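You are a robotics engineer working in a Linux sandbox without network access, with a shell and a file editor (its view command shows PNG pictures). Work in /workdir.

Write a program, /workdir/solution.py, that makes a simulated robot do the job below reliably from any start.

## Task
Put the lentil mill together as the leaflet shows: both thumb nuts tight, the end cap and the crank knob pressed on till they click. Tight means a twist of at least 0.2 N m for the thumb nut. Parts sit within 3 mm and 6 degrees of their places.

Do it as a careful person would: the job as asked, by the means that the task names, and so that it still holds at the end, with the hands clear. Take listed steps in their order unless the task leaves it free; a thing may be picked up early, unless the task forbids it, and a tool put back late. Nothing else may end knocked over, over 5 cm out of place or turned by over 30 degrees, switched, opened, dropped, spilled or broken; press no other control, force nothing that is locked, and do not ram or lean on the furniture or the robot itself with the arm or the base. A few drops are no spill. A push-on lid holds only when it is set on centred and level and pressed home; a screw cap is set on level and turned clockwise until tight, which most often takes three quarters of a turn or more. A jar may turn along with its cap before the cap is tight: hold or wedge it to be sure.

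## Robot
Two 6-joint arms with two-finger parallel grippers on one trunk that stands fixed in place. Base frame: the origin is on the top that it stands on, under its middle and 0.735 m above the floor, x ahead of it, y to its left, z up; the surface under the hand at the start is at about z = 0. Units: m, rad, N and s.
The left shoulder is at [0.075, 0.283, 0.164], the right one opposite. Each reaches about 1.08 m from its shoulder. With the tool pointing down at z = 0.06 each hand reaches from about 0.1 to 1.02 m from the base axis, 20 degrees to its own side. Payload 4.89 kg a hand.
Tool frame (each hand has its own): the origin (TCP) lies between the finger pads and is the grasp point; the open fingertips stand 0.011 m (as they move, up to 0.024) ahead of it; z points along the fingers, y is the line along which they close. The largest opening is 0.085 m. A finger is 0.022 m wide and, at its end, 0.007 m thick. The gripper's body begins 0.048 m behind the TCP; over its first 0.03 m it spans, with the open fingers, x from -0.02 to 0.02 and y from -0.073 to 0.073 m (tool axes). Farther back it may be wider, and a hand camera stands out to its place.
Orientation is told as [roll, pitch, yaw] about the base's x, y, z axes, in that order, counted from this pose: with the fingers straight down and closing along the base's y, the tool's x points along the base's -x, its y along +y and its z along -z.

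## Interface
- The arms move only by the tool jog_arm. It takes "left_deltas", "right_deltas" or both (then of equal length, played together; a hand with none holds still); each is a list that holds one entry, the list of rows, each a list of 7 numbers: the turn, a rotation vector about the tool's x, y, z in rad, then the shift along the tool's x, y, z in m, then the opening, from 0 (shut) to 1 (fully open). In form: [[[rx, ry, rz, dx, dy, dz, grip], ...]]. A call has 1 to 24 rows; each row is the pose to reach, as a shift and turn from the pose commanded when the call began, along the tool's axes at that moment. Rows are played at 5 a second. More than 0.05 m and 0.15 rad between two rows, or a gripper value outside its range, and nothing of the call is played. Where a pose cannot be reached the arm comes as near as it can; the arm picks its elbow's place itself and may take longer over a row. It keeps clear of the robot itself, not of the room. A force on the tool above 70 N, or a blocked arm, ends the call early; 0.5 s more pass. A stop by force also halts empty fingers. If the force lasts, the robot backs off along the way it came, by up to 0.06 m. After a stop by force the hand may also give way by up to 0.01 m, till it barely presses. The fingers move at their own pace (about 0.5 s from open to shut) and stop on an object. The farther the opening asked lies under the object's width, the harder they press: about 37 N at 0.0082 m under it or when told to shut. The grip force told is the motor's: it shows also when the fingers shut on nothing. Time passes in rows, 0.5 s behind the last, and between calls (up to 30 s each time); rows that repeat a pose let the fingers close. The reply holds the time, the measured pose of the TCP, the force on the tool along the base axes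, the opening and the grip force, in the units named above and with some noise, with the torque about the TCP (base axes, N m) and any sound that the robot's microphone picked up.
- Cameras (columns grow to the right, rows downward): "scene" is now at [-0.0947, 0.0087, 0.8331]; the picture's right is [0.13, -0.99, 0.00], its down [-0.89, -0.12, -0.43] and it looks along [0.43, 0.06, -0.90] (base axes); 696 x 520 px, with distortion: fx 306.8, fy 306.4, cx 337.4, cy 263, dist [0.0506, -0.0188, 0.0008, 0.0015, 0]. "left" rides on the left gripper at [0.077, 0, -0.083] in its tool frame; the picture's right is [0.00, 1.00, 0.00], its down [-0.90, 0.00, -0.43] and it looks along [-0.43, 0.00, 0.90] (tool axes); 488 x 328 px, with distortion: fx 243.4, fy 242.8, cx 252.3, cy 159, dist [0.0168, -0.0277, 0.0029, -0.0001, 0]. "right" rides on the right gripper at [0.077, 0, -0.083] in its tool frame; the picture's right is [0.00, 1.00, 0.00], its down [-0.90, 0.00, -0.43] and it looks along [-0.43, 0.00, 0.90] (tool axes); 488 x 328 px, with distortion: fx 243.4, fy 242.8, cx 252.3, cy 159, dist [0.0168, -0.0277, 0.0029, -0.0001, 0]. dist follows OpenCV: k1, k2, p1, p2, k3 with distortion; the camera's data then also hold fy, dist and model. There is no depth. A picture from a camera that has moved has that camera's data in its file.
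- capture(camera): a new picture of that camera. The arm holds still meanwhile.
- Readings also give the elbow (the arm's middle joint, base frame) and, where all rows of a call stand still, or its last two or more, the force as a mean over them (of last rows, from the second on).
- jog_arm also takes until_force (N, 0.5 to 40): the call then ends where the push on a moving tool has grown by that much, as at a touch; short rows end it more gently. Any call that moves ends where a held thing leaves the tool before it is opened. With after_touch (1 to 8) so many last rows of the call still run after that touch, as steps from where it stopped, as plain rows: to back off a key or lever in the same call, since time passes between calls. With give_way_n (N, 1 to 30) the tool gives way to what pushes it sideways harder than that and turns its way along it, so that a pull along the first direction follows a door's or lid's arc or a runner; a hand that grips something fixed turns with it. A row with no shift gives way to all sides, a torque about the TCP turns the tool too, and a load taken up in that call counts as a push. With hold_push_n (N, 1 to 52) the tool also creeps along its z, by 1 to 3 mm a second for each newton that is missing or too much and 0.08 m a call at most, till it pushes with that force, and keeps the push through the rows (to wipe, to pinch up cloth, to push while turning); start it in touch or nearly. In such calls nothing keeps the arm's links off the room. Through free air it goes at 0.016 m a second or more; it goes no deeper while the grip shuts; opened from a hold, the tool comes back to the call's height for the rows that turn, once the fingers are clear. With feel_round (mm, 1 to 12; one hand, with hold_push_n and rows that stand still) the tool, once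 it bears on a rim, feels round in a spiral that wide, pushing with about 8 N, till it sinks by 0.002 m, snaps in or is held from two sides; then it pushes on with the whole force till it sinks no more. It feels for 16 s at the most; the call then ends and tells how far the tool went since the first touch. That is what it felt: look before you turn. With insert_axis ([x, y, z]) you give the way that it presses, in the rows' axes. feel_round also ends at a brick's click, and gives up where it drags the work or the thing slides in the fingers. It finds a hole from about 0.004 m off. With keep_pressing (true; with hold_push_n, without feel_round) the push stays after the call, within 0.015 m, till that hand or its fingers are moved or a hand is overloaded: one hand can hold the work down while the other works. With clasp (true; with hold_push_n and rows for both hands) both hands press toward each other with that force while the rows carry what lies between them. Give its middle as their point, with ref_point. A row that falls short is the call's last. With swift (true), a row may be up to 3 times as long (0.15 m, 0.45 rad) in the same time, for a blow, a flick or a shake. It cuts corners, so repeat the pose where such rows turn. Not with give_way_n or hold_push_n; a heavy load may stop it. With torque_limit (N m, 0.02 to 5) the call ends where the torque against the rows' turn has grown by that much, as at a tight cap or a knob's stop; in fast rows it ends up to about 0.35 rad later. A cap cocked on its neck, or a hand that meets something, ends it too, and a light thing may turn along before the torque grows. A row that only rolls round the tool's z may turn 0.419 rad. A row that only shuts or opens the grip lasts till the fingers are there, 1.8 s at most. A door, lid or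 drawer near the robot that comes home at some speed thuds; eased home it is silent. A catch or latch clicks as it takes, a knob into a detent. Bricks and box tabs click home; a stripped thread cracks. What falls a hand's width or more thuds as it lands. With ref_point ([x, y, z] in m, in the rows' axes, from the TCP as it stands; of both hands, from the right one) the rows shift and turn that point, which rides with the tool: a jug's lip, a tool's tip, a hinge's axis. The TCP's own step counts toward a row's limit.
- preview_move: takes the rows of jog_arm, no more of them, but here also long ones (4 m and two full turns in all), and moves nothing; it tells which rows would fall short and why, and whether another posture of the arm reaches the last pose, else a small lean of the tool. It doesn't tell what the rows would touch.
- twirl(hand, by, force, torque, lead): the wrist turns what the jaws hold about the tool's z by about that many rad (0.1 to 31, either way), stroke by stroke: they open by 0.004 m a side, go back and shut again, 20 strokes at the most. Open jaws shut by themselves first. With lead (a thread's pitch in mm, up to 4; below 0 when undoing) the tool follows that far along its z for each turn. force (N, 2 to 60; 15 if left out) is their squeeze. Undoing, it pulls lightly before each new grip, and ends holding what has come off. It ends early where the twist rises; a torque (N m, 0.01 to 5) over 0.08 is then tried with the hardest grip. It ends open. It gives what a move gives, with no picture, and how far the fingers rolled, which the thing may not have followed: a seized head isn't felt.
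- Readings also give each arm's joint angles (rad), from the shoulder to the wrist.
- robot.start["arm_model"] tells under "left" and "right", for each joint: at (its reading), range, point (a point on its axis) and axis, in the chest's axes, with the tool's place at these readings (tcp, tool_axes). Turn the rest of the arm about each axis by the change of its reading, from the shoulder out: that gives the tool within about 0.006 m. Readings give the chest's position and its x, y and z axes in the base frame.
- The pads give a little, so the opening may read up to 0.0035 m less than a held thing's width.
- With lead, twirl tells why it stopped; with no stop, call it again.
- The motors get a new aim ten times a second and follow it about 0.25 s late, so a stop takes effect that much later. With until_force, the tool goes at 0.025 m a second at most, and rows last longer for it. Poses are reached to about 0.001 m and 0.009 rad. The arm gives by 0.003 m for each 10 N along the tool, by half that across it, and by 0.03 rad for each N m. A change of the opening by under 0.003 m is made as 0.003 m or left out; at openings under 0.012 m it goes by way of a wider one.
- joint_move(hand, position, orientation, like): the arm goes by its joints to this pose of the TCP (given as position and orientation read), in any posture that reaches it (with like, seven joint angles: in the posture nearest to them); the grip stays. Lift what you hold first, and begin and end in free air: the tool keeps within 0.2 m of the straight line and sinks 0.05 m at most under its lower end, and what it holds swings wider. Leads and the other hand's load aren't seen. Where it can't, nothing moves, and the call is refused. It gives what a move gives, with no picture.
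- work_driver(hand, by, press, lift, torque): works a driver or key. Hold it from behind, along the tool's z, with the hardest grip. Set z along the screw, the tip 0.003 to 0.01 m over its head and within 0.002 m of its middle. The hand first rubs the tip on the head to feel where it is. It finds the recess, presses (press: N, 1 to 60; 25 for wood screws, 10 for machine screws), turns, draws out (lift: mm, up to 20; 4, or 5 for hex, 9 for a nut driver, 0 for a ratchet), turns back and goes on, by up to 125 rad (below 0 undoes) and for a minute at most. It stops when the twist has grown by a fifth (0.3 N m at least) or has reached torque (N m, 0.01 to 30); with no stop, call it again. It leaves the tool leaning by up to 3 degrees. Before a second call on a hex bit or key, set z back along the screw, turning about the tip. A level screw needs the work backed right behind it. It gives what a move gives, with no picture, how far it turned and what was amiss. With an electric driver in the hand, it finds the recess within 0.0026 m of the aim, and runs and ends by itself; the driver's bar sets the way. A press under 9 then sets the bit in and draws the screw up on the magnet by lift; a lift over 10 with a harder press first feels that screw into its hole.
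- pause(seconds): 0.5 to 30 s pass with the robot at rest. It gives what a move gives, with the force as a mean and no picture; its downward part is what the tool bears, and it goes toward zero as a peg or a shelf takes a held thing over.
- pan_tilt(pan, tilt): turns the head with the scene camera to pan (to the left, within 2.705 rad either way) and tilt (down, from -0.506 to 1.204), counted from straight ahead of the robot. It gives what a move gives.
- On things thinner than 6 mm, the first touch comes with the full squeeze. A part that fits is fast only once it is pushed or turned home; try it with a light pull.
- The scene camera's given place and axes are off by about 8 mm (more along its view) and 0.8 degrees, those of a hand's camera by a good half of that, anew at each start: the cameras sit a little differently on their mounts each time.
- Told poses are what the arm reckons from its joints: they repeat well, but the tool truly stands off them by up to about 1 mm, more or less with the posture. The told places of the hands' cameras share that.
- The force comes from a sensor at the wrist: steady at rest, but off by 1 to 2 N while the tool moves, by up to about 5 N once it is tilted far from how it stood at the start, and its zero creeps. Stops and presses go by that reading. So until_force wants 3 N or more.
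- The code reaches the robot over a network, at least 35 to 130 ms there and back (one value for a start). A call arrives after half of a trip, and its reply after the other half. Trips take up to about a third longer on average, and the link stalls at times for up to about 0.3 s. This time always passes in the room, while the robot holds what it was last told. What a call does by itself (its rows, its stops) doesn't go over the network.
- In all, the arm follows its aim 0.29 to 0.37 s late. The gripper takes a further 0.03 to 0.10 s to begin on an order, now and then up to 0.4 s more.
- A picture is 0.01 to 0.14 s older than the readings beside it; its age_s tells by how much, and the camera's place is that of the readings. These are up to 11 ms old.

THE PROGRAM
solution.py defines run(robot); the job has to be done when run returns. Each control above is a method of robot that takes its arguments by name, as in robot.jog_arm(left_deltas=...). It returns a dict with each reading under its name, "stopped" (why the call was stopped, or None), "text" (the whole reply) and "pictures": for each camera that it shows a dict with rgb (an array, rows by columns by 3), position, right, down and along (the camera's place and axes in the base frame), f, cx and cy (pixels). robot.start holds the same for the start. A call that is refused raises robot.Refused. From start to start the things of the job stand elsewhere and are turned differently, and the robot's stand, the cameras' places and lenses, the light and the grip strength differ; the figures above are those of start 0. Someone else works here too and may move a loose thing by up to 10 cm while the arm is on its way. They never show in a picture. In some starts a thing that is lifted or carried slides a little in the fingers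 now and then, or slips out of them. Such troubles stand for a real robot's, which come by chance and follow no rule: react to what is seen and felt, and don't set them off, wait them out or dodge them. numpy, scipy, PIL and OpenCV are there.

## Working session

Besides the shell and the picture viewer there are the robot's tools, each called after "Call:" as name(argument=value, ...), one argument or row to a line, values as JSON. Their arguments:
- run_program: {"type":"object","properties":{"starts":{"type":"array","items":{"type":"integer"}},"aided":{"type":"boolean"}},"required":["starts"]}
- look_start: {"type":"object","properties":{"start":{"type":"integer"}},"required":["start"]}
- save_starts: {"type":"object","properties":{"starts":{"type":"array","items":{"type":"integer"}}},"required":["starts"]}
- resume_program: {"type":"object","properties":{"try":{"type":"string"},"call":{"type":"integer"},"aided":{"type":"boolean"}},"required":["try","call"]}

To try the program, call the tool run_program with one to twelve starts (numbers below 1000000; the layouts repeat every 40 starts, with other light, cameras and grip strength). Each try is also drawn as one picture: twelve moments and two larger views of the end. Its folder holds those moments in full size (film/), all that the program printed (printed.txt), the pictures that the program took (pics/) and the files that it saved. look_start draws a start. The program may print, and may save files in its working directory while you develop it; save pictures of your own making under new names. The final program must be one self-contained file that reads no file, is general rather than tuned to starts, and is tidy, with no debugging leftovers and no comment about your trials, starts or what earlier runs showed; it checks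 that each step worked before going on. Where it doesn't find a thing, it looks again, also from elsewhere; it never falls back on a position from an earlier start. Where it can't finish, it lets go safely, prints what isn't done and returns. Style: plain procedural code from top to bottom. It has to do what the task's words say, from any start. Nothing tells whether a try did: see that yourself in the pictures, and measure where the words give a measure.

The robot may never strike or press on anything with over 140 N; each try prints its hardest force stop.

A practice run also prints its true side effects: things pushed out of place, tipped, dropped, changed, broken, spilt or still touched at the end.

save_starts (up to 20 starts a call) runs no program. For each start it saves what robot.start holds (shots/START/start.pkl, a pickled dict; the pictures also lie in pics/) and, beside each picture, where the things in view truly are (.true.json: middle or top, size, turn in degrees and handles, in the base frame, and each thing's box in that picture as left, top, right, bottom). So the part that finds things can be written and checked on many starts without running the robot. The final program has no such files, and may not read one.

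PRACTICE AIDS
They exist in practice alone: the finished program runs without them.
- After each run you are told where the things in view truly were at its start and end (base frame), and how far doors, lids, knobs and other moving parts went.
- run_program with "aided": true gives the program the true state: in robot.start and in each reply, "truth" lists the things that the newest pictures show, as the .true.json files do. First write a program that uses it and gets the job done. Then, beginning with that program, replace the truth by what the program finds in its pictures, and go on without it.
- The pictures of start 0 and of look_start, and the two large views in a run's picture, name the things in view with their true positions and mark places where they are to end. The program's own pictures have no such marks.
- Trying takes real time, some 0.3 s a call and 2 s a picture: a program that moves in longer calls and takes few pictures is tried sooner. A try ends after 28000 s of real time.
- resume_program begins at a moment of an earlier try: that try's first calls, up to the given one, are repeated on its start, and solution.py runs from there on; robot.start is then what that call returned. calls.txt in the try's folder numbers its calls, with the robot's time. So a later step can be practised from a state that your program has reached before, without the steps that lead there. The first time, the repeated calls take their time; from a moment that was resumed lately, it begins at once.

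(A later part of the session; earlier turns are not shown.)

```bash
cd /workdir; cat dev/42_search.py dev/45_look.py
```

```text
# ---------------------------------------------------------------------------------------------
# Searching pictures for things
# ---------------------------------------------------------------------------------------------

DIRECTIONS = 8
UNSEEN = 0.2

# The colours of things, as the ranges of three logarithms: how much redder and how much bluer than
# the table they are, and how much brighter than what lies round them.
RED = [(0.4, 3), (-0.1, 0.7), (-4, 4)]
BRASS = [(-0.25, 0.45), (-3, -0.3), (-4, 4)]
WOOD = [(-0.12, 0.22), (-0.42, -0.09), (-4, 4)]
WHITE = [(-0.28, -0.08), (0.17, 0.4), (-0.5, 4)]
BLACK = [(-0.42, -0.1), (0.2, 0.5), (-4, -0.9)]
DULL_STEEL = [(-0.5, 0.08), (-0.08, 0.5), (-4, -0.25)]
SHINY_STEEL = [(-0.27, -0.04), (0.1, 0.36), (-4, 4)]
GREY = [(-0.3, -0.08), (0.05, 0.38), (-4, 4)]
GREEN = [(-3, -0.27), (-0.3, 0.18), (-0.8, 4)]
COLOURS = {"hopper": [RED], "nut": [BRASS], "sleeve": [BRASS], "drawer": [WOOD], "knob": [WOOD], "cap": [WHITE],
           "crank": [BLACK], "spindle": [SHINY_STEEL], "cone": [DULL_STEEL, SHINY_STEEL],
           "ring": [DULL_STEEL, SHINY_STEEL], "stripe": [GREEN], "linen": [GREY]}


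def colour_map(view, kind):
    """How well each pixel has the colour of a kind of thing, from 0 to 1."""
    if kind not in view.matches:
        red, green, blue = np.moveaxis(np.log(cv2.blur(view.colour, (3, 3)) + 8), -1, 0)
        around = cv2.resize(cv2.medianBlur(view.colour[::4, ::4, 1].astype(np.uint8), 27), tuple(view.size))
        hues = np.dstack([red - green, blue - green, green - np.log(around + 8.0)]) - [*now.tint[view.camera], 0]
        misses = [((np.maximum(0, np.maximum(low - hues, hues - high)) / [0.05, 0.05, 0.12]) ** 2).sum(axis=2)
                  for low, high in map(np.transpose, COLOURS.get(kind, [[(-9, 9)] * 3]))]
        view.matches[kind] = np.exp(-np.min(misses, axis=0)).astype(np.float32)
        if kind == "spindle":
            view.matches[kind][rims(view)] *= 0.15
        if kind in ("cap", "spindle", "cone", "ring"):
            view.matches[kind][cloth(view)] *= 0.1
    return view.matches[kind]


def cloth(view):
    """A mask of the grey that joins on to green stripes: a napkin, whose folds look much like small parts."""
    stripes = (colour_map(view, "stripe") > 0.6) & (view.colour[..., 1] > 35)
    stripes &= cv2.blur(stripes.astype(np.float32), (15, 15)) > 0.08
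    return ndimage.binary_dilation(stripes, np.ones((3, 3)), 36, stripes | (colour_map(view, "linen") > 0.4))


def rims(view):
    """A mask of the mill's plate and of the edges of table and boards, which look much like a lying spindle."""
    whole, mask = MODELS["board"].solids[0], silhouette(view, MODELS["body"].solids[:1], now.things["body"])
    for board in boards():
        outer, top = (silhouette(view, [solid], now.things[board]).astype(np.uint8) for solid in (whole, whole[4:]))
        mask |= cv2.dilate(outer, np.ones((5, 5))) > cv2.erode(top, np.ones((5, 5)))
    edges = [block(x, x + 100, y - 20, y + 20, 0, 1) * MM
             for x in range(-100, 800, 100) for y in np.array([-0.5, 0.5]) * TABLE_WIDTH / MM]
    return mask | silhouette(view, edges, shift(y=now.table_middle))


def silhouette(view, solids, pose):
    """A mask of the pixels that convex solids at a pose cover."""
    mask = np.zeros(view.colour.shape[:2], np.uint8)
    for corners in solids:
        points = apply(inverse(camera_pose(view)) @ pose, corners)
        points = (points[:, None] + (points[None] - points[:, None]) / 2).reshape(-1, 3) if len(points) < 9 else points
        points = points[points[:, 2] > 0.01]
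        if len(points) > 2:
            cv2.fillConvexPoly(mask, cv2.convexHull(to_pixels(view, points).round().astype(np.int32)), 1)
    return mask > 0


def covered(view, names):
    """A mask of the pixels that show the robot or one of the named things."""
    coarse = np.stack(np.meshgrid(*(np.arange(1.5, size, 4) for size in view.size)), axis=-1)
    lines = sight_lines(view, coarse.reshape(-1, 2))
    reach = view.told[2, 3] / np.maximum(0.3, -lines @ view.told[2, :3])
    mask = behind_robot(view, lines * reach[:, None]).reshape(coarse.shape[:2]).astype(np.uint8)
    mask = cv2.resize(mask, tuple(view.size), interpolation=cv2.INTER_NEAREST)
    for name in names:
        mask |= silhouette(view, model_of(name).solids, now.things[name])
    return cv2.dilate(mask, np.ones((3, 3))) > 0


def clue_maps(view, kind, level, hidden):
    """Maps (0 to 255) of the picture shrunk by level: one for each direction of edges, then the colour's."""
    def shrunk(image):
        height, width = np.array(image.shape[:2]) // level
        return cv2.resize(image[:height * level, :width * level], (width, height), interpolation=cv2.INTER_AREA)

    slopes = shading(shrunk(view.colour))
    maps = np.array([edge_strength(*slopes, math.cos(angle), math.sin(angle))[0]
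                     for angle in np.arange(DIRECTIONS) * math.pi / DIRECTIONS] + [shrunk(colour_map(view, kind))])
    maps[:, shrunk(hidden.astype(np.float32)) > 0.3] = UNSEEN
    return (255 * maps).astype(np.uint8)


def edge_direction(runs):
    """Which of the edge maps holds edges that run like these."""
    return np.round(np.arctan2(-runs[..., 0], runs[..., 1]) / math.pi * DIRECTIONS).astype(int) % DIRECTIONS


@functools.cache
def templates(kind, slant, distance, tipped):
    """A thing in each of its rests and turns, as an eye above the x axis sees it at this slant.

    Gives the poses, the upright ones about the thing's middle, and for each the points and tangents
    of its outline and some points inside it.
    Tipped adds the poses in which a round part can lean against something.
    """
    shape = MODELS[kind]
    rests = list(shape.rests)
    if tipped and shape.symmetry >= 6:
        rests += list(turn("y", np.radians([20, 40, 60, 105, 150])))
    eye = distance * np.array([math.sin(slant), 0, math.cos(slant)])
    poses = []
    for rest in rests:
        count = 48 if shape.radius > 0.03 else 24
        turns = np.arange(max(1, count // shape.symmetry) if abs(rest[2, 2]) > 0.999 else count) * 2 * math.pi / count
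        rest = shift(*-apply(rest, shape.middle)) @ rest
        rise = -apply(rest, shape.corners)[:, 2].min() - shape.middle[2]
        poses += list(shift(*eye * rise / eye[2]) @ turn("z", turns) @ rest)
    points, tangents = [], []
    for pose in poses:
        shown = facing(shape, apply(inverse(pose), eye))
        runs = shape.tangents[shown] @ pose[:3, :3].T
        lengths = np.cumsum(np.linalg.norm(np.cross(runs, eye), axis=1) * shape.lengths[shown])
        chosen = np.searchsorted(lengths, (np.arange(48) + 0.5) / 48 * lengths[-1])
        points.append(apply(pose, shape.points[shown[chosen]]))
        tangents.append(runs[chosen])
    return np.array(poses), np.array(points), np.array(tangents), np.array([apply(pose, shape.inside) for pose in poses])


def merit(edges, colour):
    """How well a thing suits, from the shares of its outline and of its area that look right."""
    return edges * np.minimum(1, 0.15 + 1.2 * colour)


def search(kind, view, hidden, wanted, tipped=False, floor=0.0, count=4):
    """The upright poses, and the others, at which a kind of thing suits a picture best, with their scores.

    The picture is gone through tile by tile; wanted(point) tells where the thing's middle may be,
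    and floor at about what height it rests.
    """
    shape, camera = MODELS[kind], camera_pose(view)
    eye, height = camera[:3, 3], floor + shape.middle[2] + 0.005
    usual = (eye[2] - height) / max(0.5, -camera[2, 2])
    grain = min(shape.radius / 16, np.ptp(shape.corners, axis=0).min() / 9)
    level = int(np.clip(round(view.focal[0] * grain / usual), 1, 6))
    tile = int(np.clip(1.2 * usual / shape.middle[2], 6, 16))
    margin = 64
    maps = np.pad(clue_maps(view, kind, level, hidden), ((0, 0), (margin,) * 2, (margin,) * 2),
                  constant_values=round(255 * UNSEEN))
    windows = np.lib.stride_tricks.sliding_window_view(maps, (tile, tile), axis=(1, 2))
    coloured = ndimage.maximum_filter(ndimage.uniform_filter(maps[-1], 3), tile + 12) > 128

    def spot(pixel, z=height):
        line = camera[:3, :3] @ sight_lines(view, (np.array([pixel], float) + 0.5) * level - 0.5)[0]
        return eye + line * (z - eye[2]) / min(line[2], -0.3)

    def mean_over(layer, pixels):
        column, row = np.moveaxis(((pixels + 0.5) / level - 0.5).round().astype(int) - tile // 2 + margin, -1, 0)
        values = windows[layer, np.clip(row, 0, windows.shape[1] - 1), np.clip(column, 0, windows.shape[2] - 1)]
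        return values.sum(axis=1, dtype=np.uint16).reshape(len(pixels), -1) / np.float32(255 * pixels.shape[1])

    found = [[], []]
    for corner in itertools.product(*(range(0, size // level, tile) for size in view.size)):
        centre = np.array(corner) + tile // 2
        if not coloured[centre[1] + margin, centre[0] + margin]:
            continue
        if not (wanted(point := spot(centre)) or wanted(spot(centre, floor + 0.01))):
            continue
        back = eye - point
        frame = shift(*point) @ turn("z", math.atan2(back[1], back[0]))
        slant = round(math.acos(unit(back)[2]) / 0.2) * 0.2
        poses, points, tangents, inside = templates(kind, slant, round(usual, 1), tipped)
        local = inverse(camera) @ frame
        pixels = to_pixels(view, apply(local, points))
        runs = to_pixels(view, apply(local, points + MM * tangents)) - pixels
        scores = merit(mean_over(edge_direction(runs), pixels), mean_over(-1, to_pixels(view, apply(local, inside))))
        upright = poses[:, 2, 2] > 0.999
        for group, members in zip(found, (np.flatnonzero(upright), np.flatnonzero(~upright))):
            for k in members[np.argsort(-scores[members].max(axis=1))[:4]]:
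                step = divmod(scores[k].argmax(), tile)[::-1]
                group.append((scores[k].max(), np.add(corner, step), frame @ poses[k], point))
    best = [[], []]
    for group, kept in zip(found, best):
        for score, pixel, pose, point in sorted(group, key=lambda entry: -entry[0])[:100]:
            pose = shift(*spot(pixel) - point) @ pose
            if len(kept) < count and not any(is_same(kind, pose, other) for _, other in kept):
                kept.append((score, pose))
    return best


def is_same(kind, pose, other, slack=0.008, angle=0.5):
    """Whether two poses of a thing are nearly one, as far as its symmetry lets them be told apart."""
    shape = MODELS[kind]
    if np.linalg.norm(apply(pose, shape.middle) - apply(other, shape.middle)) > slack:
        return False
    traces = (alike(kind, pose)[:, :3, :3] * other[:3, :3]).sum(axis=(1, 2))
    return traces.max() > 1 + 2 * math.cos(angle)


# ---------------------------------------------------------------------------------------------
# Looking with the hand cameras
# ---------------------------------------------------------------------------------------------

def view_poses(point, azimuths, tilt, distance):
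    """Tool poses whose camera looks at a point, leaning back from straight down by tilt."""
    return (shift(*point) @ turn("z", azimuths) @ turn("y", -tilt) @ DOWN @ shift(z=-distance)
            @ turn("z", math.pi / 2) @ inverse(CAMERA))


def look_at(hand, point, distances, tilts, cost_of=None, skip=(), opening=FULL_OPENING):
    """A picture of a point from a free place that is quick to get to and costs little, or None."""
    if hand in now.blind:
        return None
    poses = np.concatenate([view_poses(point, np.radians(np.arange(0, 360, 15)), tilt, distance)
                            for distance in distances for tilt in tilts])
    eyes, skip = (poses @ CAMERA)[:, :3, 3], [*skip, *things_at([point], -0.002)]
    joints, fits = joints_for(hand, poses)
    cost = 0.3 * np.abs(joints - joint_angles(hand)).max(axis=1) + 3 * np.linalg.norm(eyes - point, axis=1)
    cost += whim(len(cost)) + (cost_of(unit(eyes - point), joints) if cost_of else 0)
    usable = (pose for pose in poses[np.argsort(np.where(fits, cost, np.inf))[:fits.sum()]]
              if not behind_things(np.array([point]), (pose @ CAMERA)[:3, 3], skip)[0]
              and is_free(hand, pose) and hand_gap(pose[None], opening)[0] > 0.012)
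    for pose in itertools.islice(usable, 5):
        if (path := way_to(hand, pose)) is not None:
            try:
                follow(hand, path)
            except Failed:
                continue
            if now.opening[hand] != opening:
                set_grip(hand, opening)
            return take_view(hand)
    return None


def look(point, *options, **named):
    """A picture of a point, taken by whichever hand can."""
    for hand in hands_for(point):
        if view := look_at(hand, point, *options, **named):
            return view
    raise Failed("neither camera can get a view")


def overview(hand, point):
    """A picture of the table round a point, from as nearly straight above as can be, or None."""
    return look_at(hand, point, [0.32, 0.35, 0.42], [0, 0.3, 0.6], lambda ways, joints: abs(joints[:, 5]) - 40 * ways[:, 2],
                   skip=list(now.things), opening=0.0)


def apart_from(views, point):
    """A cost for viewing directions that is high near those of the given views."""
    taken = [unit(view.told[:3, 3] - point) for view in views]
    return lambda directions, _: sum(8 * np.maximum(0, directions @ other - 0.8) for other in taken)


def calibrate(views):
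    """Finds how the cameras sit on their mounts, together with the pose of the body."""
    shape, pose, mounts = MODELS["body"], now.things["body"], dict(now.mount)

    def mounted(values):
        return {camera: mount @ nudge(values[6 * k + 6:]) for k, (camera, mount) in enumerate(mounts.items())}

    def sightings(values):
        body, mount = moved(shape, pose, values[:6]), mounted(values)
        return [(view, "body", inverse(view.told @ mount[view.camera]) @ body) for view in views]

    errors = {camera: np.array([0.008, 0.008, 0.008, 0.004, 0.004, 0.008]) * (1 if camera in HANDS else 1.6)
              for camera in mounts}
    spread = np.concatenate([[1e-4, 1e-4, 0.03, 0.02, 0.02, 3e-4], *errors.values()])
    values, share = fit_edges(sightings, spread, (40, 20, 10, 6, 4, 3, 2, 1.5))
    now.things["body"], now.mount = moved(shape, pose, values[:6]), mounted(values)
    return share


def body_views(hand):
    """Pictures of the body with the wrist turned well apart."""
    top = apply(now.things["body"], [0, 0, 0.06])
    views = [look_at(hand, top, [distance, distance + 0.025, distance + 0.05], [tilt - 0.15, tilt],
                     lambda _, joints: 2 * np.abs(joints[:, 5] - spin), skip=["body", *now.seated])
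             for spin, tilt, distance in ((-1.6, 0.3, 0.22), (0, 0.75, 0.25), (1.6, 0.3, 0.22))]
    return [view for view in views if view]


def nearest_rest(name, pose):
    """The pose into which a part would topple from this one, turned about its middle."""
    shape = model_of(name)
    ups = np.concatenate([alike(name, rest)[:, 2, :3] for rest in shape.rests]) @ pose[:3, :3].T
    fall = Rotation.align_vectors([[0, 0, 1]], [ups[ups[:, 2].argmax()]])[0].as_rotvec()
    return moved(shape, pose, [*fall, 0, 0, 0])


def settled(name, pose, views):
    """The pose of a loose part in the views, set down level if it rests on the table or a board."""
    pose, share = refine(name, pose, views, [0.1, 0.1, 0.1, 0.003, 0.003, 0.003])
    shape, level = model_of(name), nearest_rest(name, pose)
    if np.linalg.norm(step_between(pose, level)[:3]) < 0.0035 / shape.radius:
        low = apply(level, shape.corners)[:, 2].min()
        floors = [shift(z=floor + 0.0003 - low) @ level for floor in sorted((0, BOARD_TOP), key=lambda z: abs(z - low))]
        level = min(floors, key=lambda trial: round(abs(hovering(name, trial)), 3))
        level, level_share = refine(name, level, views, [0.002, 0.002, 0.1, 0.002, 0.002, 0.0003], (4, 3, 2, 1.5))
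        if level_share > share - (0.12 if abs(level[2, 2]) > 0.999 else 0.04):
            return level, level_share
    return pose, share
```

```bash
cd /workdir; cat dev/46_find.py dev/47_survey.py
```

```text
# ---------------------------------------------------------------------------------------------
# Finding loose parts
# ---------------------------------------------------------------------------------------------

# How readily a part that has not been dropped lies other than upright, where that is more than for the rest.
TOPPLES = {"knob": 1.0, "sleeve": 0.9, "nut": 0.9, "cap": 0.9}


def shown_share(name, pose, view):
    """How much of a part's outline nothing hides in a view."""
    shape, local = model_of(name), inverse(camera_pose(view)) @ pose
    part, whole = (drawn(view, shape, local, numbers)[2].sum()
                   for numbers in (outline(view, name, local), facing(shape, inverse(local)[:3, 3])))
    return part / (whole + 1e-9)


def colour_share(name, pose, views):
    """How much of what shows of a part at this pose has its colour."""
    points, colours = apply(pose, model_of(name).inside), []
    kind = "ring" if name == "spindle" and abs(pose[2, 2]) > 0.4 else kind_of(name)
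    for view in views:
        camera = camera_pose(view)
        seen = points[shows(view, points) & ~behind_things(points, camera[:3, 3], [name])]
        column, row = to_pixels(view, apply(inverse(camera), seen)).round().astype(int).T
        colours += list(colour_map(view, kind)[row, column])
    return np.mean(colours) if colours else 0.0


def likeness(name, pose, views):
    """How well a loose part at this pose agrees with the views and with how it can lie, from 0 to 1."""
    points, standing = apply(pose, model_of(name).inside), name == "spindle" and abs(pose[2, 2]) > 0.4
    likely = math.exp(-(max(0, abs(hovering(name, pose)) - 0.002) / 0.008) ** 2)
    likely *= min(1, sum(shown_share(name, pose, view) for view in views) / 0.7) ** 2
    if set(things_at(points, 0.003)) - {name, "holder", *boards()}:
        likely *= 0.4
    if alike(name, pose)[:, 2, 2].max() < 0.7:
        likely *= TOPPLES.get(kind_of(name), 0.95 if name in now.dropped else 0.7)
    if standing and "holder" in now.things:
        likely *= 1 if lean(pose) < 0.2 and np.linalg.norm((pose - now.things["holder"])[:2, 3]) < 0.01 else 0.5
    if any(is_same(kind_of(name), pose, other, 0.01) for missed, other in now.missed if missed == name):
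        likely *= 0.6
    return likely * merit(refine(name, pose, views, [1e-4] * 6, (1.5,))[1], colour_share(name, pose, views))


def fit_from(name, pose, views, reaches=(6, 4, 3, 2, 2, 1.5)):
    """Refines a guess at the pose of a loose part and gives it with its likeness."""
    views = [view for view in views if shows(view, apply(pose, model_of(name).inside)).any()]
    pose, _ = refine(name, pose, views, [0.15, 0.15, 0.15, 0.005, 0.005, 0.003], reaches)
    return pose, likeness(name, pose, views)


def grounded(name, pose, view):
    """The poses, on the table and on a board, at which a part looks in a view as at this one; the likelier first."""
    ray, low = camera_pose(view)[:3, 3] - apply(pose, model_of(name).middle), apply(pose, model_of(name).corners)[:, 2].min()
    return sorted((shift(*ray * (floor - low) / ray[2]) @ pose for floor in (0, BOARD_TOP)),
                  key=lambda trial: abs(hovering(name, trial)))


def polished(name, pose, score, views):
    """Tries whether a part suits the views better when it is tilted, turned, upended or set down."""
    shape = model_of(name)
    ways = [np.array([math.cos(way), math.sin(way), 0]) for way in np.radians(range(0, 360, 60))]
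    for _ in range(3):
        resting = grounded(name, nearest_rest(name, pose), views[-1])
        trials = [*resting, *grounded(name, pose, views[-1]), *[shift(*0.005 * way) @ resting[0] for way in ways]]
        trials += [moved(shape, pose, [*0.25 * way, 0, 0, 0]) for way in ways]
        upended = pose @ shift(z=2 * shape.middle[2]) @ turn("x", math.pi)
        trials += [upended] * (not shape.reversible)
        trials += list(pose @ turn("z", np.radians([15, 30, 45]))) * (shape.symmetry == 6)
        if shape.symmetry == 1:
            pivots = apply(pose, [shape.middle, shape.inside.mean(axis=0)])
            trials += [shift(*pivot) @ turn("z", math.pi) @ shift(*-pivot) @ pose for pivot in pivots]
        if name == "spindle" and lean(pose) > 0.5:
            trials += [trial @ shift(z=along) for trial in (pose, upended) for along in (-0.012, -0.006, 0.006, 0.012)]
        better = max((fit_from(name, trial, views, (4, 3, 2, 1.5)) for trial in trials), key=lambda fit: fit[1])
        gain = better[1] - score
        if gain > 0:
            pose, score = better
        if gain < 0.02:
            break
    return pose, score


def best_fit(name, views, wanted, tipped=False, guesses=(), floor=0.0):
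    """The pose at which a part suits the views best, and its likeness there."""
    kind = kind_of(name)
    bearers = {name, *boards(), *["holder"] * (name == "spindle"), *["body", "hopper", "ring"] * (floor > 0)}
    found = [search(kind, view, covered(view, set(now.things) - bearers), wanted, tipped, floor) for view in views]
    guesses = [*guesses, now.things["holder"]] if name == "spindle" and "holder" in now.things else list(guesses)
    for group in zip(*found):
        entries = sorted(((score, pose if floor else grounded(name, pose, view)[0])
                          for view, entries in zip(views, group) for score, pose in entries), key=lambda entry: -entry[0])
        guesses += [pose for k, (_, pose) in enumerate(entries)
                    if not any(is_same(kind, pose, other, 0.004, 0.3) for _, other in entries[:k])][:10]
    fits = [fit_from(name, pose, views) for pose in guesses]
    return polished(name, *max(fits, key=lambda fit: fit[1]), views) if fits else (None, 0.0)


def middle_of(name):
    return apply(now.things[name], model_of(name).middle)


def on_table(point):
    return 0.0 < point[0] < BACK_WALL and abs(point[1] - now.table_middle) < TABLE_WIDTH / 2


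def close_up(name, earlier=()):
    """A picture of a part from near by, and from another side than the earlier ones."""
    point, distances = middle_of(name), model_of(name).radius + np.array([0.14, 0.17, 0.21, 0.26])
    cost_of = apart_from(earlier, point)
    return look(point, distances, [0.3, 0.55, 0.8], lambda ways, joints: cost_of(ways, joints) + abs(ways[:, 2] - 0.8),
                skip=[name])


def whereabouts(name):
    """Gives the poses where a part may be: its last one, then what pictures of the table and the mill show."""
    axis = now.things["body"][:2, 3]
    places = [(x, now.table_middle + y, 0) for x in (0.14, 0.31, 0.48) for y in np.arange(-0.5, 0.51, 0.2)]
    places += [(*axis, floor) for floor in (0.07, 0.097, 0.138)[:1 + ("ring" in now.seated) + ("hopper" in now.seated)]]
    last = middle_of(name if name in now.things else "body")
    if name in now.things and hovering(name, now.things[name]) < 0.01:
        yield now.things[name]
    for place in [(*last[:2], 0), *sorted(places, key=lambda place: np.linalg.norm(place - last))]:
        now.things.pop(name, None)
        if view := next(filter(None, (overview(hand, place) for hand in hands_for(place))), None):
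            wanted = (lambda point: np.linalg.norm(point[:2] - axis) < 0.1) if place[2] else on_table
            pose, score = best_fit(name, [view], wanted, tipped=True, floor=place[2])
            log("seek", name, place[2], score, pose[:3, 3] if score else None)
            if score > 0.3:
                yield pose


def inspect(name):
    """Finds a loose part afresh in two close pictures, and gives them."""
    for guess in whereabouts(name):
        now.things[name], views = guess, []
        for _ in range(4):
            point = middle_of(name)
            try:
                views = [*views[-1:], close_up(name, views[-1:])]
            except Failed:
                break
            pose, score = best_fit(name, views, lambda spot: np.linalg.norm(spot - point) < 0.05, True, [now.things[name]])
            scores = [likeness(name, pose, [view]) for view in views]
            log("inspect", name, score, *scores, step_between(now.things[name], pose) * 1000)
            if score < 0.25:
                break
            now.things[name] = pose
            if len(views) == 2 and score > 0.35 and min(scores) > 0.25:
                now.things[name] = settled(name, pose, views)[0]
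                return views
    raise Failed(f"the {name} is not to be found")


def move_mill(pose):
    """Notes a new pose of the body, and with it those of the parts on it."""
    for name in now.seated:
        now.things[name] = pose @ inverse(now.things["body"]) @ now.things[name]
    now.things["body"] = pose


# ---------------------------------------------------------------------------------------------
# The first look round
# ---------------------------------------------------------------------------------------------

def floor_grid(xs, ys):
    return np.stack(np.meshgrid(xs, ys, [0.0]), axis=-1).reshape(-1, 3)


def table_middle(view, about):
    """How far to the left the table's middle lies: where most of what shows has the table's tint."""
    near = floor_grid(np.arange(-0.04, 0.15, 0.01), np.arange(-0.3, 0.3, 0.01))
    wood = np.median(tints(view, near[shows(view, near)]), axis=0)
    xs, ys = np.arange(-0.06, 0.74, 0.01), np.arange(-1.1, 1.1, 0.005)
    points = floor_grid(xs, ys)
    votes = np.where(np.abs(tints(view, points) - wood) @ [1, 1] < 0.17, 1, -0.3) * shows(view, points)
    fit = ndimage.uniform_filter1d(votes.reshape(len(ys), -1).mean(axis=1), round(TABLE_WIDTH / 0.005), mode="constant")
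    return ys[np.where(np.abs(ys - about) < 0.12, fit, -1).argmax()]


def spot_body():
    """Finds the body roughly with the scene camera, and gives the picture that shows it."""
    for pan in (None, 0.0, 0.4, -0.4):
        if pan is not None:
            record(now.robot.pan_tilt(pan=pan, tilt=1.1))
        scene, fits = take_view("scene"), [(None, 0.0)]
        for _, pose in search("body", scene, covered(scene, []), lambda point: 0.1 < point[0] < 0.55, count=10)[0]:
            pose = shift(z=-pose[2, 3]) @ pose
            fits.append(refine("body", pose, [scene], [1e-4, 1e-4, 0.1, 0.015, 0.015, 0.002], (8, 6, 4, 3, 2)))
        pose, share = max(fits, key=lambda fit: fit[1])
        log("body", share)
        if share > 0.35:
            move_mill(pose)
            return scene
    raise Failed("the body of the mill is not to be seen")


def table_tint(views):
    """The tint of the bare table in one camera's views: the commonest one among the warm ones."""
    points = floor_grid(np.arange(0, 0.72, 0.01), now.table_middle + np.arange(-0.66, 0.66, 0.01))
    found = np.vstack([tints(view, points[shows(view, points)]) for view in views])
    warmth = found @ [1, -1]
    return np.median(found[warmth > np.percentile(warmth, 55)], axis=0)


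def find_footprints(views):
    """Finds the leaflet and the two boards: rectangles where the pictures do not show the bare table."""
    pitch = 0.004
    xs, ys = np.arange(0, 0.76, pitch), now.table_middle + np.arange(-0.68, 0.68, pitch)
    points = floor_grid(xs, ys)
    strange = np.full((len(views), len(points)), np.inf)
    for row, view in zip(strange, views):
        seen = shows(view, points)
        row[seen] = np.abs(tints(view, points[seen]) - now.tint[view.camera]).sum(axis=1)
    strange = np.sort(strange, axis=0)[np.isfinite(strange).sum(axis=0) // 2 % len(views), np.arange(len(points))]
    strange = (np.minimum(strange / 0.25 - 1, 1) * np.isfinite(strange)).reshape(len(ys), -1)
    x, y, _ = (points - [0, now.table_middle, 0]).T.reshape(3, len(ys), -1)
    around = floor_grid(*[np.arange(-65, 66) * pitch] * 2)
    for name, place, turns in (("leaflet", (x > 0.55) & (np.abs(y) < 0.25), range(-110, -69, 2)),
                               ("board 1", y > 0.15, range(0, 180, 2)), ("board 2", y < -0.15, range(0, 180, 2))):
        shape, fits = model_of(name), []
        for angle in np.radians(turns):
            outside = (np.abs(apply(turn("z", -angle), around)) - shape.bounds[0][1])[:, :2].max(axis=1)
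            kernel = np.where(outside < -0.016, 0.2, -np.sign(outside) * (outside < 0.016)).reshape(131, 131)
            scores = np.where(place, cv2.filter2D(strange, -1, kernel, borderType=cv2.BORDER_CONSTANT), -np.inf)
            fits.append((scores.max(), shift(*points[scores.argmax()]) @ turn("z", angle) @ shift(*-shape.middle[:2])))
        pose = max(fits, key=lambda fit: fit[0])[1]
        fits = [refine(name, shift(y=y) @ pose, views, [1e-4, 1e-4, 0.05, 0.01, 0.01, 3e-4], (8, 6, 4, 3, 2))
                for y in (np.arange(-3, 4) * 0.012 if name == "leaflet" else [0])]
        now.things[name], share = max(fits, key=lambda fit: fit[1])
        log(name, share)


def find_parts(sides, views):
    """Finds the parts, the big ones first, so that they cannot be taken for small ones.

    Each is sought in the views of that side of the table where it is laid out, and then in all.
    """
    for name in ("hopper", "drawer", "crank", "spindle", "ring", "cone", "knob", "nut 1", "nut 2", "cap", "sleeve"):
        holders = [now.things["board 1"] @ shift(x, 0, BOARD_TOP) for x in (-0.08, 0.08)] * (name == "spindle")
        for seeing in filter(None, [sides["left" if name in ("drawer", "spindle", "cone", "ring") else "right"], views]):
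            pose, score = best_fit(name, seeing, on_table, guesses=holders)
            if score > 0.35:
                now.things[name] = pose
                break
        log(name, score)
        if name == "spindle" and name in now.things and lean(pose) < 0.2:
            now.things["holder"] = shift(*pose[:2, 3], BOARD_TOP)


def survey():
    """Finds the room, the body, how the cameras sit, and the parts."""
    now.things, now.mount = {}, {camera: np.eye(4) for camera in (*HANDS, "scene")}
    now.table_middle = table_middle(spot_body(), now.things["body"][1, 3])
    clear_hands()
    record(now.robot.pan_tilt(pan=math.atan2(now.table_middle, 0.5), tilt=1.1))
    views, sides = [take_view("scene")], {}
    for side, sign in (("right", -1), ("left", 1)):
        hand = other_hand(side) if side in now.blind else side
        now.tag = 'survey'  # DEV
        sides[side] = [view for x, y in ((0.44, 0.38), (0.25, 0.38), (0.25, 0.13), (0.44, 0.13))
                       if (view := overview(hand, (x, now.table_middle + sign * y, 0)))]
        now.tag = 'body'  # DEV
        views += sides[side] + body_views(side)
        park(hand)
    if calibrate([view for view in views if shows(view, middle_of("body"))[0]]) < 0.45:
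        raise Failed("the pictures of the body do not agree")
    now.table_middle = table_middle(views[0], now.things["body"][1, 3])
    for camera in {view.camera for view in views}:
        now.tint[camera] = table_tint([view for view in views if view.camera == camera])
    find_footprints(views)
    find_parts(sides, views[1:])
    now.surveyed = True
    for name in SEATS:
        if name not in now.things:
            inspect(name)
```

```bash
cd /workdir; cat dev/50_grasp.py dev/60_handle.py
```

```text
# ---------------------------------------------------------------------------------------------
# Choosing grasps
# ---------------------------------------------------------------------------------------------

APPROACH = 0.045
LIFTS = [shift(z=0.012), shift(z=0.04)]


def jaw_opening(width):
    return min(FULL_OPENING, width + 0.014)


@functools.cache
def grasps_of(kind):
    """All ways to hold a kind of part: the tool's poses in its frame, the widths, and costs.

    The cost grows as the pads cover less of the part's sides.
    """
    grasps = []
    for number, spot in enumerate(MODELS[kind].grips):
        u, v = np.meshgrid(*(np.linspace(-half, half, 15) for half in spot.half))
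        touches = np.c_[u.ravel(), np.zeros(u.size), v.ravel()]
        tip = fingertip(spot.width)
        spheres = [hand_spheres(spot.width), hand_spheres(jaw_opening(spot.width))]
        for tilt, depth, aside in itertools.product(spot.tilts, (-2, -0.5, 1, 2.5, 4, 6, 9, 13), (-7, -3.5, 0, 3.5, 7)):
            local = turn("y", math.radians(tilt)) @ DOWN @ shift(x=aside * MM, z=depth * MM - tip)
            on_pad = apply(inverse(local), touches)
            on_pad = on_pad[(np.abs(on_pad[:, 0]) < 0.0095) & (on_pad[:, 2] < tip - 0.0005) & (on_pad[:, 2] > tip - 0.03)]
            reach = 3.5 * np.linalg.norm(on_pad.std(axis=0)) if len(on_pad) > 1 else 0
            if reach < 0.004:
                continue
            tools = spot.frames @ local
            free = np.min([thing_gap(placed(tools @ shift(x=x, z=-back), spheres[back > 0]), kind, np.eye(4))
                           for x, back in ((-0.002, 0), (0.002, 0), (0, 0.001), (0, 0.015))], axis=0) > -0.0008
            cost = 0.012 / min(reach, 0.016) + abs(on_pad[:, 0].mean()) / 0.015 + number
            grasps += [(tool, spot.width, cost) for tool in tools[free]]
    return tuple(map(np.array, zip(*grasps)))


def clearance_cost(hand, name, poses, width, moves):
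    """What it costs to close or open the hand at these poses; infinite where it does not fit.

    The empty hand comes and goes along its own axis; with the part it makes the moves.
    """
    cost, keep, least = np.full(len(poses), np.inf), np.arange(len(poses)), np.full(len(poses), 0.004)
    stations = [(np.eye(4), back, jaw_opening(width)) for back in (0, 0.015, APPROACH)]
    for move, back, opening in [(np.eye(4), 0, width), *stations, *[(move, 0, width) for move in moves]]:
        if len(keep):
            trial = move @ poses[keep] @ shift(z=-back)
            least = np.minimum(least, hand_gap(trial, opening, [name]))
            good = least > 0.0012
            if back == APPROACH or opening == width:
                spare = arm_gap(hand, trial[good], [name])
                least[good] = np.minimum(least[good], 0.0006 + spare / 4)
                good[good] = spare > 0.003
            keep, least = keep[good], least[good]
    cost[keep] = 0.001 / least - 0.25
    return cost


def posture_cost(hand, poses, width):
    """Low for a tool that points down with the wrist in mid range; infinite if it is in the table."""
    cost, spheres = np.full(len(poses), np.inf), hand_spheres(width)
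    keep = np.flatnonzero(poses[:, 2, 2] < 0.1)
    for outer in (spheres[spheres[:, 3] == 0], spheres[spheres[:, 3] > 0.005]):
        keep = keep[(poses[keep, 2, :3] @ outer[:, :3].T + poses[keep, 2, 3:] - outer[:, 3]).min(axis=1) > 0.0012]
    joints, fits = joints_for(hand, poses[keep])
    cost[keep] = 0.5 * (1 + poses[keep, 2, 2]) + 0.08 * joints[:, 5] ** 2 + 0.3 * (joints[:, 4] - math.pi / 2) ** 2
    cost[keep[~fits]] = np.inf
    return cost


def best_stance(hand, name, poses, tools, widths, moves):
    """For each grasp, the least that it costs at any of these poses of the part, and that pose."""
    least, which = np.full(len(tools), np.inf), np.zeros(len(tools), int)
    for width in np.unique(widths):
        alike_wide = np.flatnonzero(widths == width)
        for some in np.array_split(alike_wide, math.ceil(len(alike_wide) / 250)):
            rough = np.array([posture_cost(hand, pose @ tools[some], width) for pose in poses])
            for row, cost in zip(np.argsort(rough, axis=0), np.sort(rough, axis=0)):
                hopeful = cost < least[some] - 0.1
                if not hopeful.any():
                    break
                numbers, row = some[hopeful], row[hopeful]
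                cost = cost[hopeful] + clearance_cost(hand, name, poses[row] @ tools[numbers], width, moves)
                better = cost < least[numbers]
                least[numbers[better]], which[numbers[better]] = cost[better], row[better]
    return least, poses[which]


def holds_on(hand, name, pose):
    """Those grasps by which a hand can take a part up from a pose, the best ones first."""
    tools, widths, costs = grasps_of(kind_of(name))
    cost, stances = best_stance(hand, name, alike(name, pose), tools, widths, LIFTS)
    cost += costs + 2 * whim(len(cost))
    order = np.argsort(cost)[:np.isfinite(cost).sum()]
    return inverse(pose) @ stances[order] @ tools[order], widths[order], cost[order]


def choose_grasp(hand, name, holds, goals, moves):
    """The best of the holds that takes a part to one of the goals, with that goal; or None.

    The moves are changes of pose, in the base frame, that the part must be free to make from its goal.
    """
    best = None
    for first in range(0, len(holds[0]) if len(goals) else 0, 100):
        tools, widths, costs = (column[first:first + 100] for column in holds)
        if best and best.cost < costs[0] + 0.2:
            break
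        cost, stances = best_stance(hand, name, goals, tools, widths, moves)
        k = (cost + costs).argmin()
        if cost[k] + costs[k] < (best.cost if best else np.inf):
            best = SimpleNamespace(hand=hand, tool=tools[k], width=widths[k], cost=cost[k] + costs[k], goal=stances[k])
    return best


# ---------------------------------------------------------------------------------------------
# Picking up, setting aside and fetching
# ---------------------------------------------------------------------------------------------

def is_empty(hand):
    """Whether the fingers, told to shut, have nothing between them."""
    return now.reading[hand + "_gripper_width"] < 0.003


def back_off(hand, width):
    """Opens the fingers from a thing of this width and draws them back."""
    now.load[hand] = None
    set_grip(hand, jaw_opening(width))
    go_straight(hand, tool_pose(hand) @ shift(z=-APPROACH), 0.5)


def close_in(hand, name, goal, width):
    """Moves the open fingers round a part of this width and shuts them on it."""
    go_straight(hand, goal @ shift(z=-0.03))
    if not feel_to(hand, goal, 6, 0.004):
        set_grip(hand, 0.0)
        log("grip", now.reading[hand + "_gripper_width"], now.reading[hand + "_gripper_force"])
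        if abs(now.reading[hand + "_gripper_width"] + 0.0012 - width) < 0.0035:
            return
        if is_empty(hand):
            now.missed.append((name, now.things[name]))
    log("no hold", step_between(goal, tool_pose(hand)) * 1000, force_on(hand))
    back_off(hand, width)
    raise Failed(f"the fingers did not get their hold on the {name}")


def pick(name, grasp, views):
    """Takes a part up, after a last look at it from just above."""
    hand = grasp.hand
    travel(hand, now.things[name] @ grasp.tool @ shift(z=-APPROACH))
    set_grip(hand, jaw_opening(grasp.width))
    view = take_view(hand)
    pose, _ = settled(name, now.things[name], [*views, view])
    share = refine(name, pose, [view], [0.02, 0.02, 0.02, 0.0005, 0.0005, 0.0005], (2, 1.5))[1]
    log("pregrasp", name, hand, share, step_between(now.things[name], pose) * 1000, "tool", (pose @ grasp.tool)[:3, 2], grasp.width, grasp.cost)
    if share < 0.2 and shows(view, apply(pose, model_of(name).inside)).mean() > 0.6:
        raise Failed(f"the {name} is no longer where it was")
    if lean(pose) > 1:
        pose = pose @ turn("z", -step_between(now.things[name], pose)[2])
    now.things[name] = pose
    close_in(hand, name, pose @ grasp.tool, grasp.width)
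    now.load[hand] = SimpleNamespace(name=name, in_hand=inverse(grasp.tool), width=grasp.width, way_out=None)
    rises = [shift(z=height) @ tool_pose(hand) for height in np.arange(LIFTS[-1][2, 3], 0.17, 0.02)]
    go_straight(hand, rises[np.argmax(gaps_at(hand, np.array(rises)).min(axis=1) > -0.002)], 0.4)


def carrying(hand, pose):
    """The pose of the tool at which the part in it has this one."""
    return pose @ inverse(now.load[hand].in_hand)


def in_front_of_slot(points, margin):
    x, y, _ = apply(inverse(now.things["body"]), points).T
    return (np.abs(x) < 0.05 + margin) & (-0.19 - margin < y) & (y < 0)


def free_spots(name):
    """A few level places with much room round them, well apart, as poses."""
    reach = model_of(name).radius + 0.015
    points = floor_grid(np.arange(0.2, 0.47, 0.02), now.table_middle + np.arange(-0.42, 0.43, 0.02))
    cost = np.where(in_front_of_slot(points, reach), np.inf, np.linalg.norm(points - middle_of(name), axis=1))
    spheres = np.c_[points + [0, 0, 0.03], np.full(len(points), 0.08)][:, None]
    room = np.full(len(points), 0.13)
    for other, pose in now.things.items():
        if other in boards():
            outside = off_edge(other, points)
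            points[outside < 0, 2] = BOARD_TOP
            cost[np.abs(outside) < reach] = np.inf
        elif other != name:
            room = np.minimum(room, thing_gap(spheres, other, pose) + 0.08)
    cost += np.where(room > reach, 12 * (0.13 - room), np.inf) + np.abs(points[:, 0] - 0.34) + whim(len(points))
    spots = []
    while len(spots) < 6 and np.isfinite(cost.min()):
        spots.append(shift(*points[cost.argmin()]))
        cost[np.linalg.norm(points - spots[-1][:3, 3], axis=1) < 0.1] = np.inf
    return spots


def places_for(name):
    """Gives sets of poses in which a part can be left for later, those nearest to upright first."""
    shape, spots = model_of(name), free_spots(name)
    rests = sorted(shape.rests, key=lean)
    if name == "spindle":
        rests = rests[1:]
        if "holder" in now.things:
            yield now.things["holder"] @ turn("z", np.radians(np.arange(0, 360, 15)))
    for rest, spot in itertools.product(rests, spots):
        variants = alike(name, rest)[::1 if lean(rest) > 0.1 else shape.symmetry]
        yield np.concatenate([spot @ turn("z", angle) @ variants for angle in np.radians(np.arange(0, 360, 30))])


def set_down(hand, pose):
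    """Brings the part in a hand to a pose on the table and lets go of it."""
    tool = carrying(hand, pose)
    travel(hand, LIFTS[-1] @ tool)
    if not feel_to(hand, shift(z=0.008) @ tool, 3.5, 0.003):
        feel_to(hand, shift(z=-0.004) @ tool, 3, 0.0012)
    jog(hand, [shift(z=0.0006) @ now.aim[hand]])
    back_off(hand, now.load[hand].width)


def set_aside(name, views, is_handy=lambda pose: True):
    """Moves a part to a free place where it lies handy, as nearly upright as can be; tells whether it could."""
    for hand in hands_for(middle_of(name)):
        holds = holds_on(hand, name, now.things[name])
        for goals in places_for(name):
            while grasp := choose_grasp(hand, name, holds, goals, LIFTS):
                if is_handy(grasp.goal):
                    log("aside", name, hand, grasp.goal[:3, 3], lean(now.things[name]), lean(grasp.goal))
                    pick(name, grasp, views)
                    set_down(hand, grasp.goal)
                    return True
                goals = goals[goals[:, :3, 2] @ grasp.goal[:3, 2] < 0.6]
    return False


def put_back(hand):
    """Gets rid of the part in a hand: on a free place if it can, else straight below."""
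    load = now.load[hand]
    if load.way_out is not None:
        feel_to(hand, load.way_out, 20, 0.004)
        load.way_out = None
    hold = inverse(load.in_hand)[None], np.array([load.width]), np.zeros(1)
    for goals in places_for(load.name):
        grasp = choose_grasp(hand, load.name, hold, goals, LIFTS)
        if grasp and way_to(hand, LIFTS[-1] @ carrying(hand, grasp.goal)) is not None:
            return set_down(hand, grasp.goal)
    feel_to(hand, shift(z=-middle_of(load.name)[2]) @ now.aim[hand], 4, 0.003)
    back_off(hand, load.width)


def push_with_fingers(name, strokes):
    """Pushes a part with the shut fingers, along the first of the strokes (start, end) that a hand can make.

    Gives the shift that the tool made from the start, or None if no stroke is possible.
    """
    for hand in hands_for(middle_of(name)):
        for start, end in strokes:
            poses = np.array([start @ shift(z=-APPROACH), *straight(start, end), end @ shift(z=-APPROACH)])
            if (hand_gap(poses[:2], 0.0).min() > 0.002 and hand_gap(poses, 0.0, [name]).min() > 0.002
                    and arm_gap(hand, poses).min() > 0.003):
                set_grip(hand, 0.0)
                travel(hand, poses[0])
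                if not feel_to(hand, start, 6, 0.004):
                    feel_to(hand, end, 8, 0.003)
                made = (tool_pose(hand) - start)[:3, 3]
                go_straight(hand, shift(*0.004 * unit((start - end)[:3, 3])) @ tool_pose(hand))
                go_straight(hand, now.aim[hand] @ shift(z=-APPROACH))
                return made
    return None


def shove(name):
    """Pushes a part that cannot be gripped where it lies towards more room; tells whether it could."""
    middle, corners = middle_of(name), apply(now.things[name], model_of(name).corners)
    aim = [*free_spots(name), now.things["body"]][0][:3, 3] - middle
    swerves, strokes = np.radians(np.arange(-160, 181, 20)), []
    for swerve in swerves[np.argsort(np.abs(swerves) + 8 * whim(len(swerves)))]:
        frame = shift(*middle[:2]) @ turn("z", math.atan2(aim[1], aim[0]) + swerve)
        swept = np.vstack([corners + length * frame[:3, 0] + [0, 0, 0.003] for length in (0.015, 0.03, 0.045)])
        if set(things_at(swept, 0.0)) <= {name}:
            rear = apply(inverse(frame), corners)[:, 0].min()
            for floor, slant, side in itertools.product((0, BOARD_TOP), (0, 0.35, -0.35, 0.7, -0.7), (-1, 1)):
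                pusher = (shift(z=floor + 0.0025 + 0.011 * abs(math.sin(slant))) @ turn("z", side * math.pi / 2)
                          @ turn("y", slant) @ DOWN @ shift(z=-fingertip(0)))
                if floor + 0.005 < corners[:, 2].max():
                    strokes.append([frame @ shift(x=rear + length) @ pusher for length in (-0.016, 0.035)])
    made = push_with_fingers(name, strokes)
    if made is not None:
        log("shoved", name, made * 1000)
        now.things[name] = shift(*0.8 * made[:2]) @ now.things[name]
    return made is not None


def loose_parts():
    return [name for name in SEATS if name in now.things and name not in now.seated]


def fetch(name, seat, moves):
    """Picks a part up in such a way that it can go to a seat, moving it or its neighbours first if need be.

    Seat and moves are told in the body's frame. Gives the hand, and the seat as the part will lie in it.
    """
    def grasp_from(pose, hand):
        body = now.things["body"]
        return choose_grasp(hand, name, holds_on(hand, name, pose), alike(name, body @ seat), body @ moves @ inverse(body))

    def is_handy(pose):
        return any(grasp_from(pose, hand) for hand in HANDS)

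    def turns_over(pose):
        return abs(lean(pose) - lean(now.things[name])) > 0.5

    for other in loose_parts():
        if other != name and hovering(other, now.things[other]) > 0.01:
            inspect(other)
    for _ in range(5):
        views = inspect(name)
        for hand in hands_for(middle_of(name)):
            if grasp := grasp_from(now.things[name], hand):
                pick(name, grasp, views)
                return hand, inverse(now.things["body"]) @ grasp.goal
        clear_hands()
        gaps = {other: np.linalg.norm(middle_of(other) - middle_of(name)) - model_of(other).radius
                for other in loose_parts() if other not in (name, "spindle")}
        neighbours = [other for other in sorted(gaps, key=gaps.get) if gaps[other] < 0.07]
        if not (set_aside(name, views, is_handy) or set_aside(name, views, turns_over)
                or any(set_aside(other, inspect(other)) for other in neighbours) or shove(name)):
            break
    raise Failed(f"there is no way to take hold of the {name}")
```

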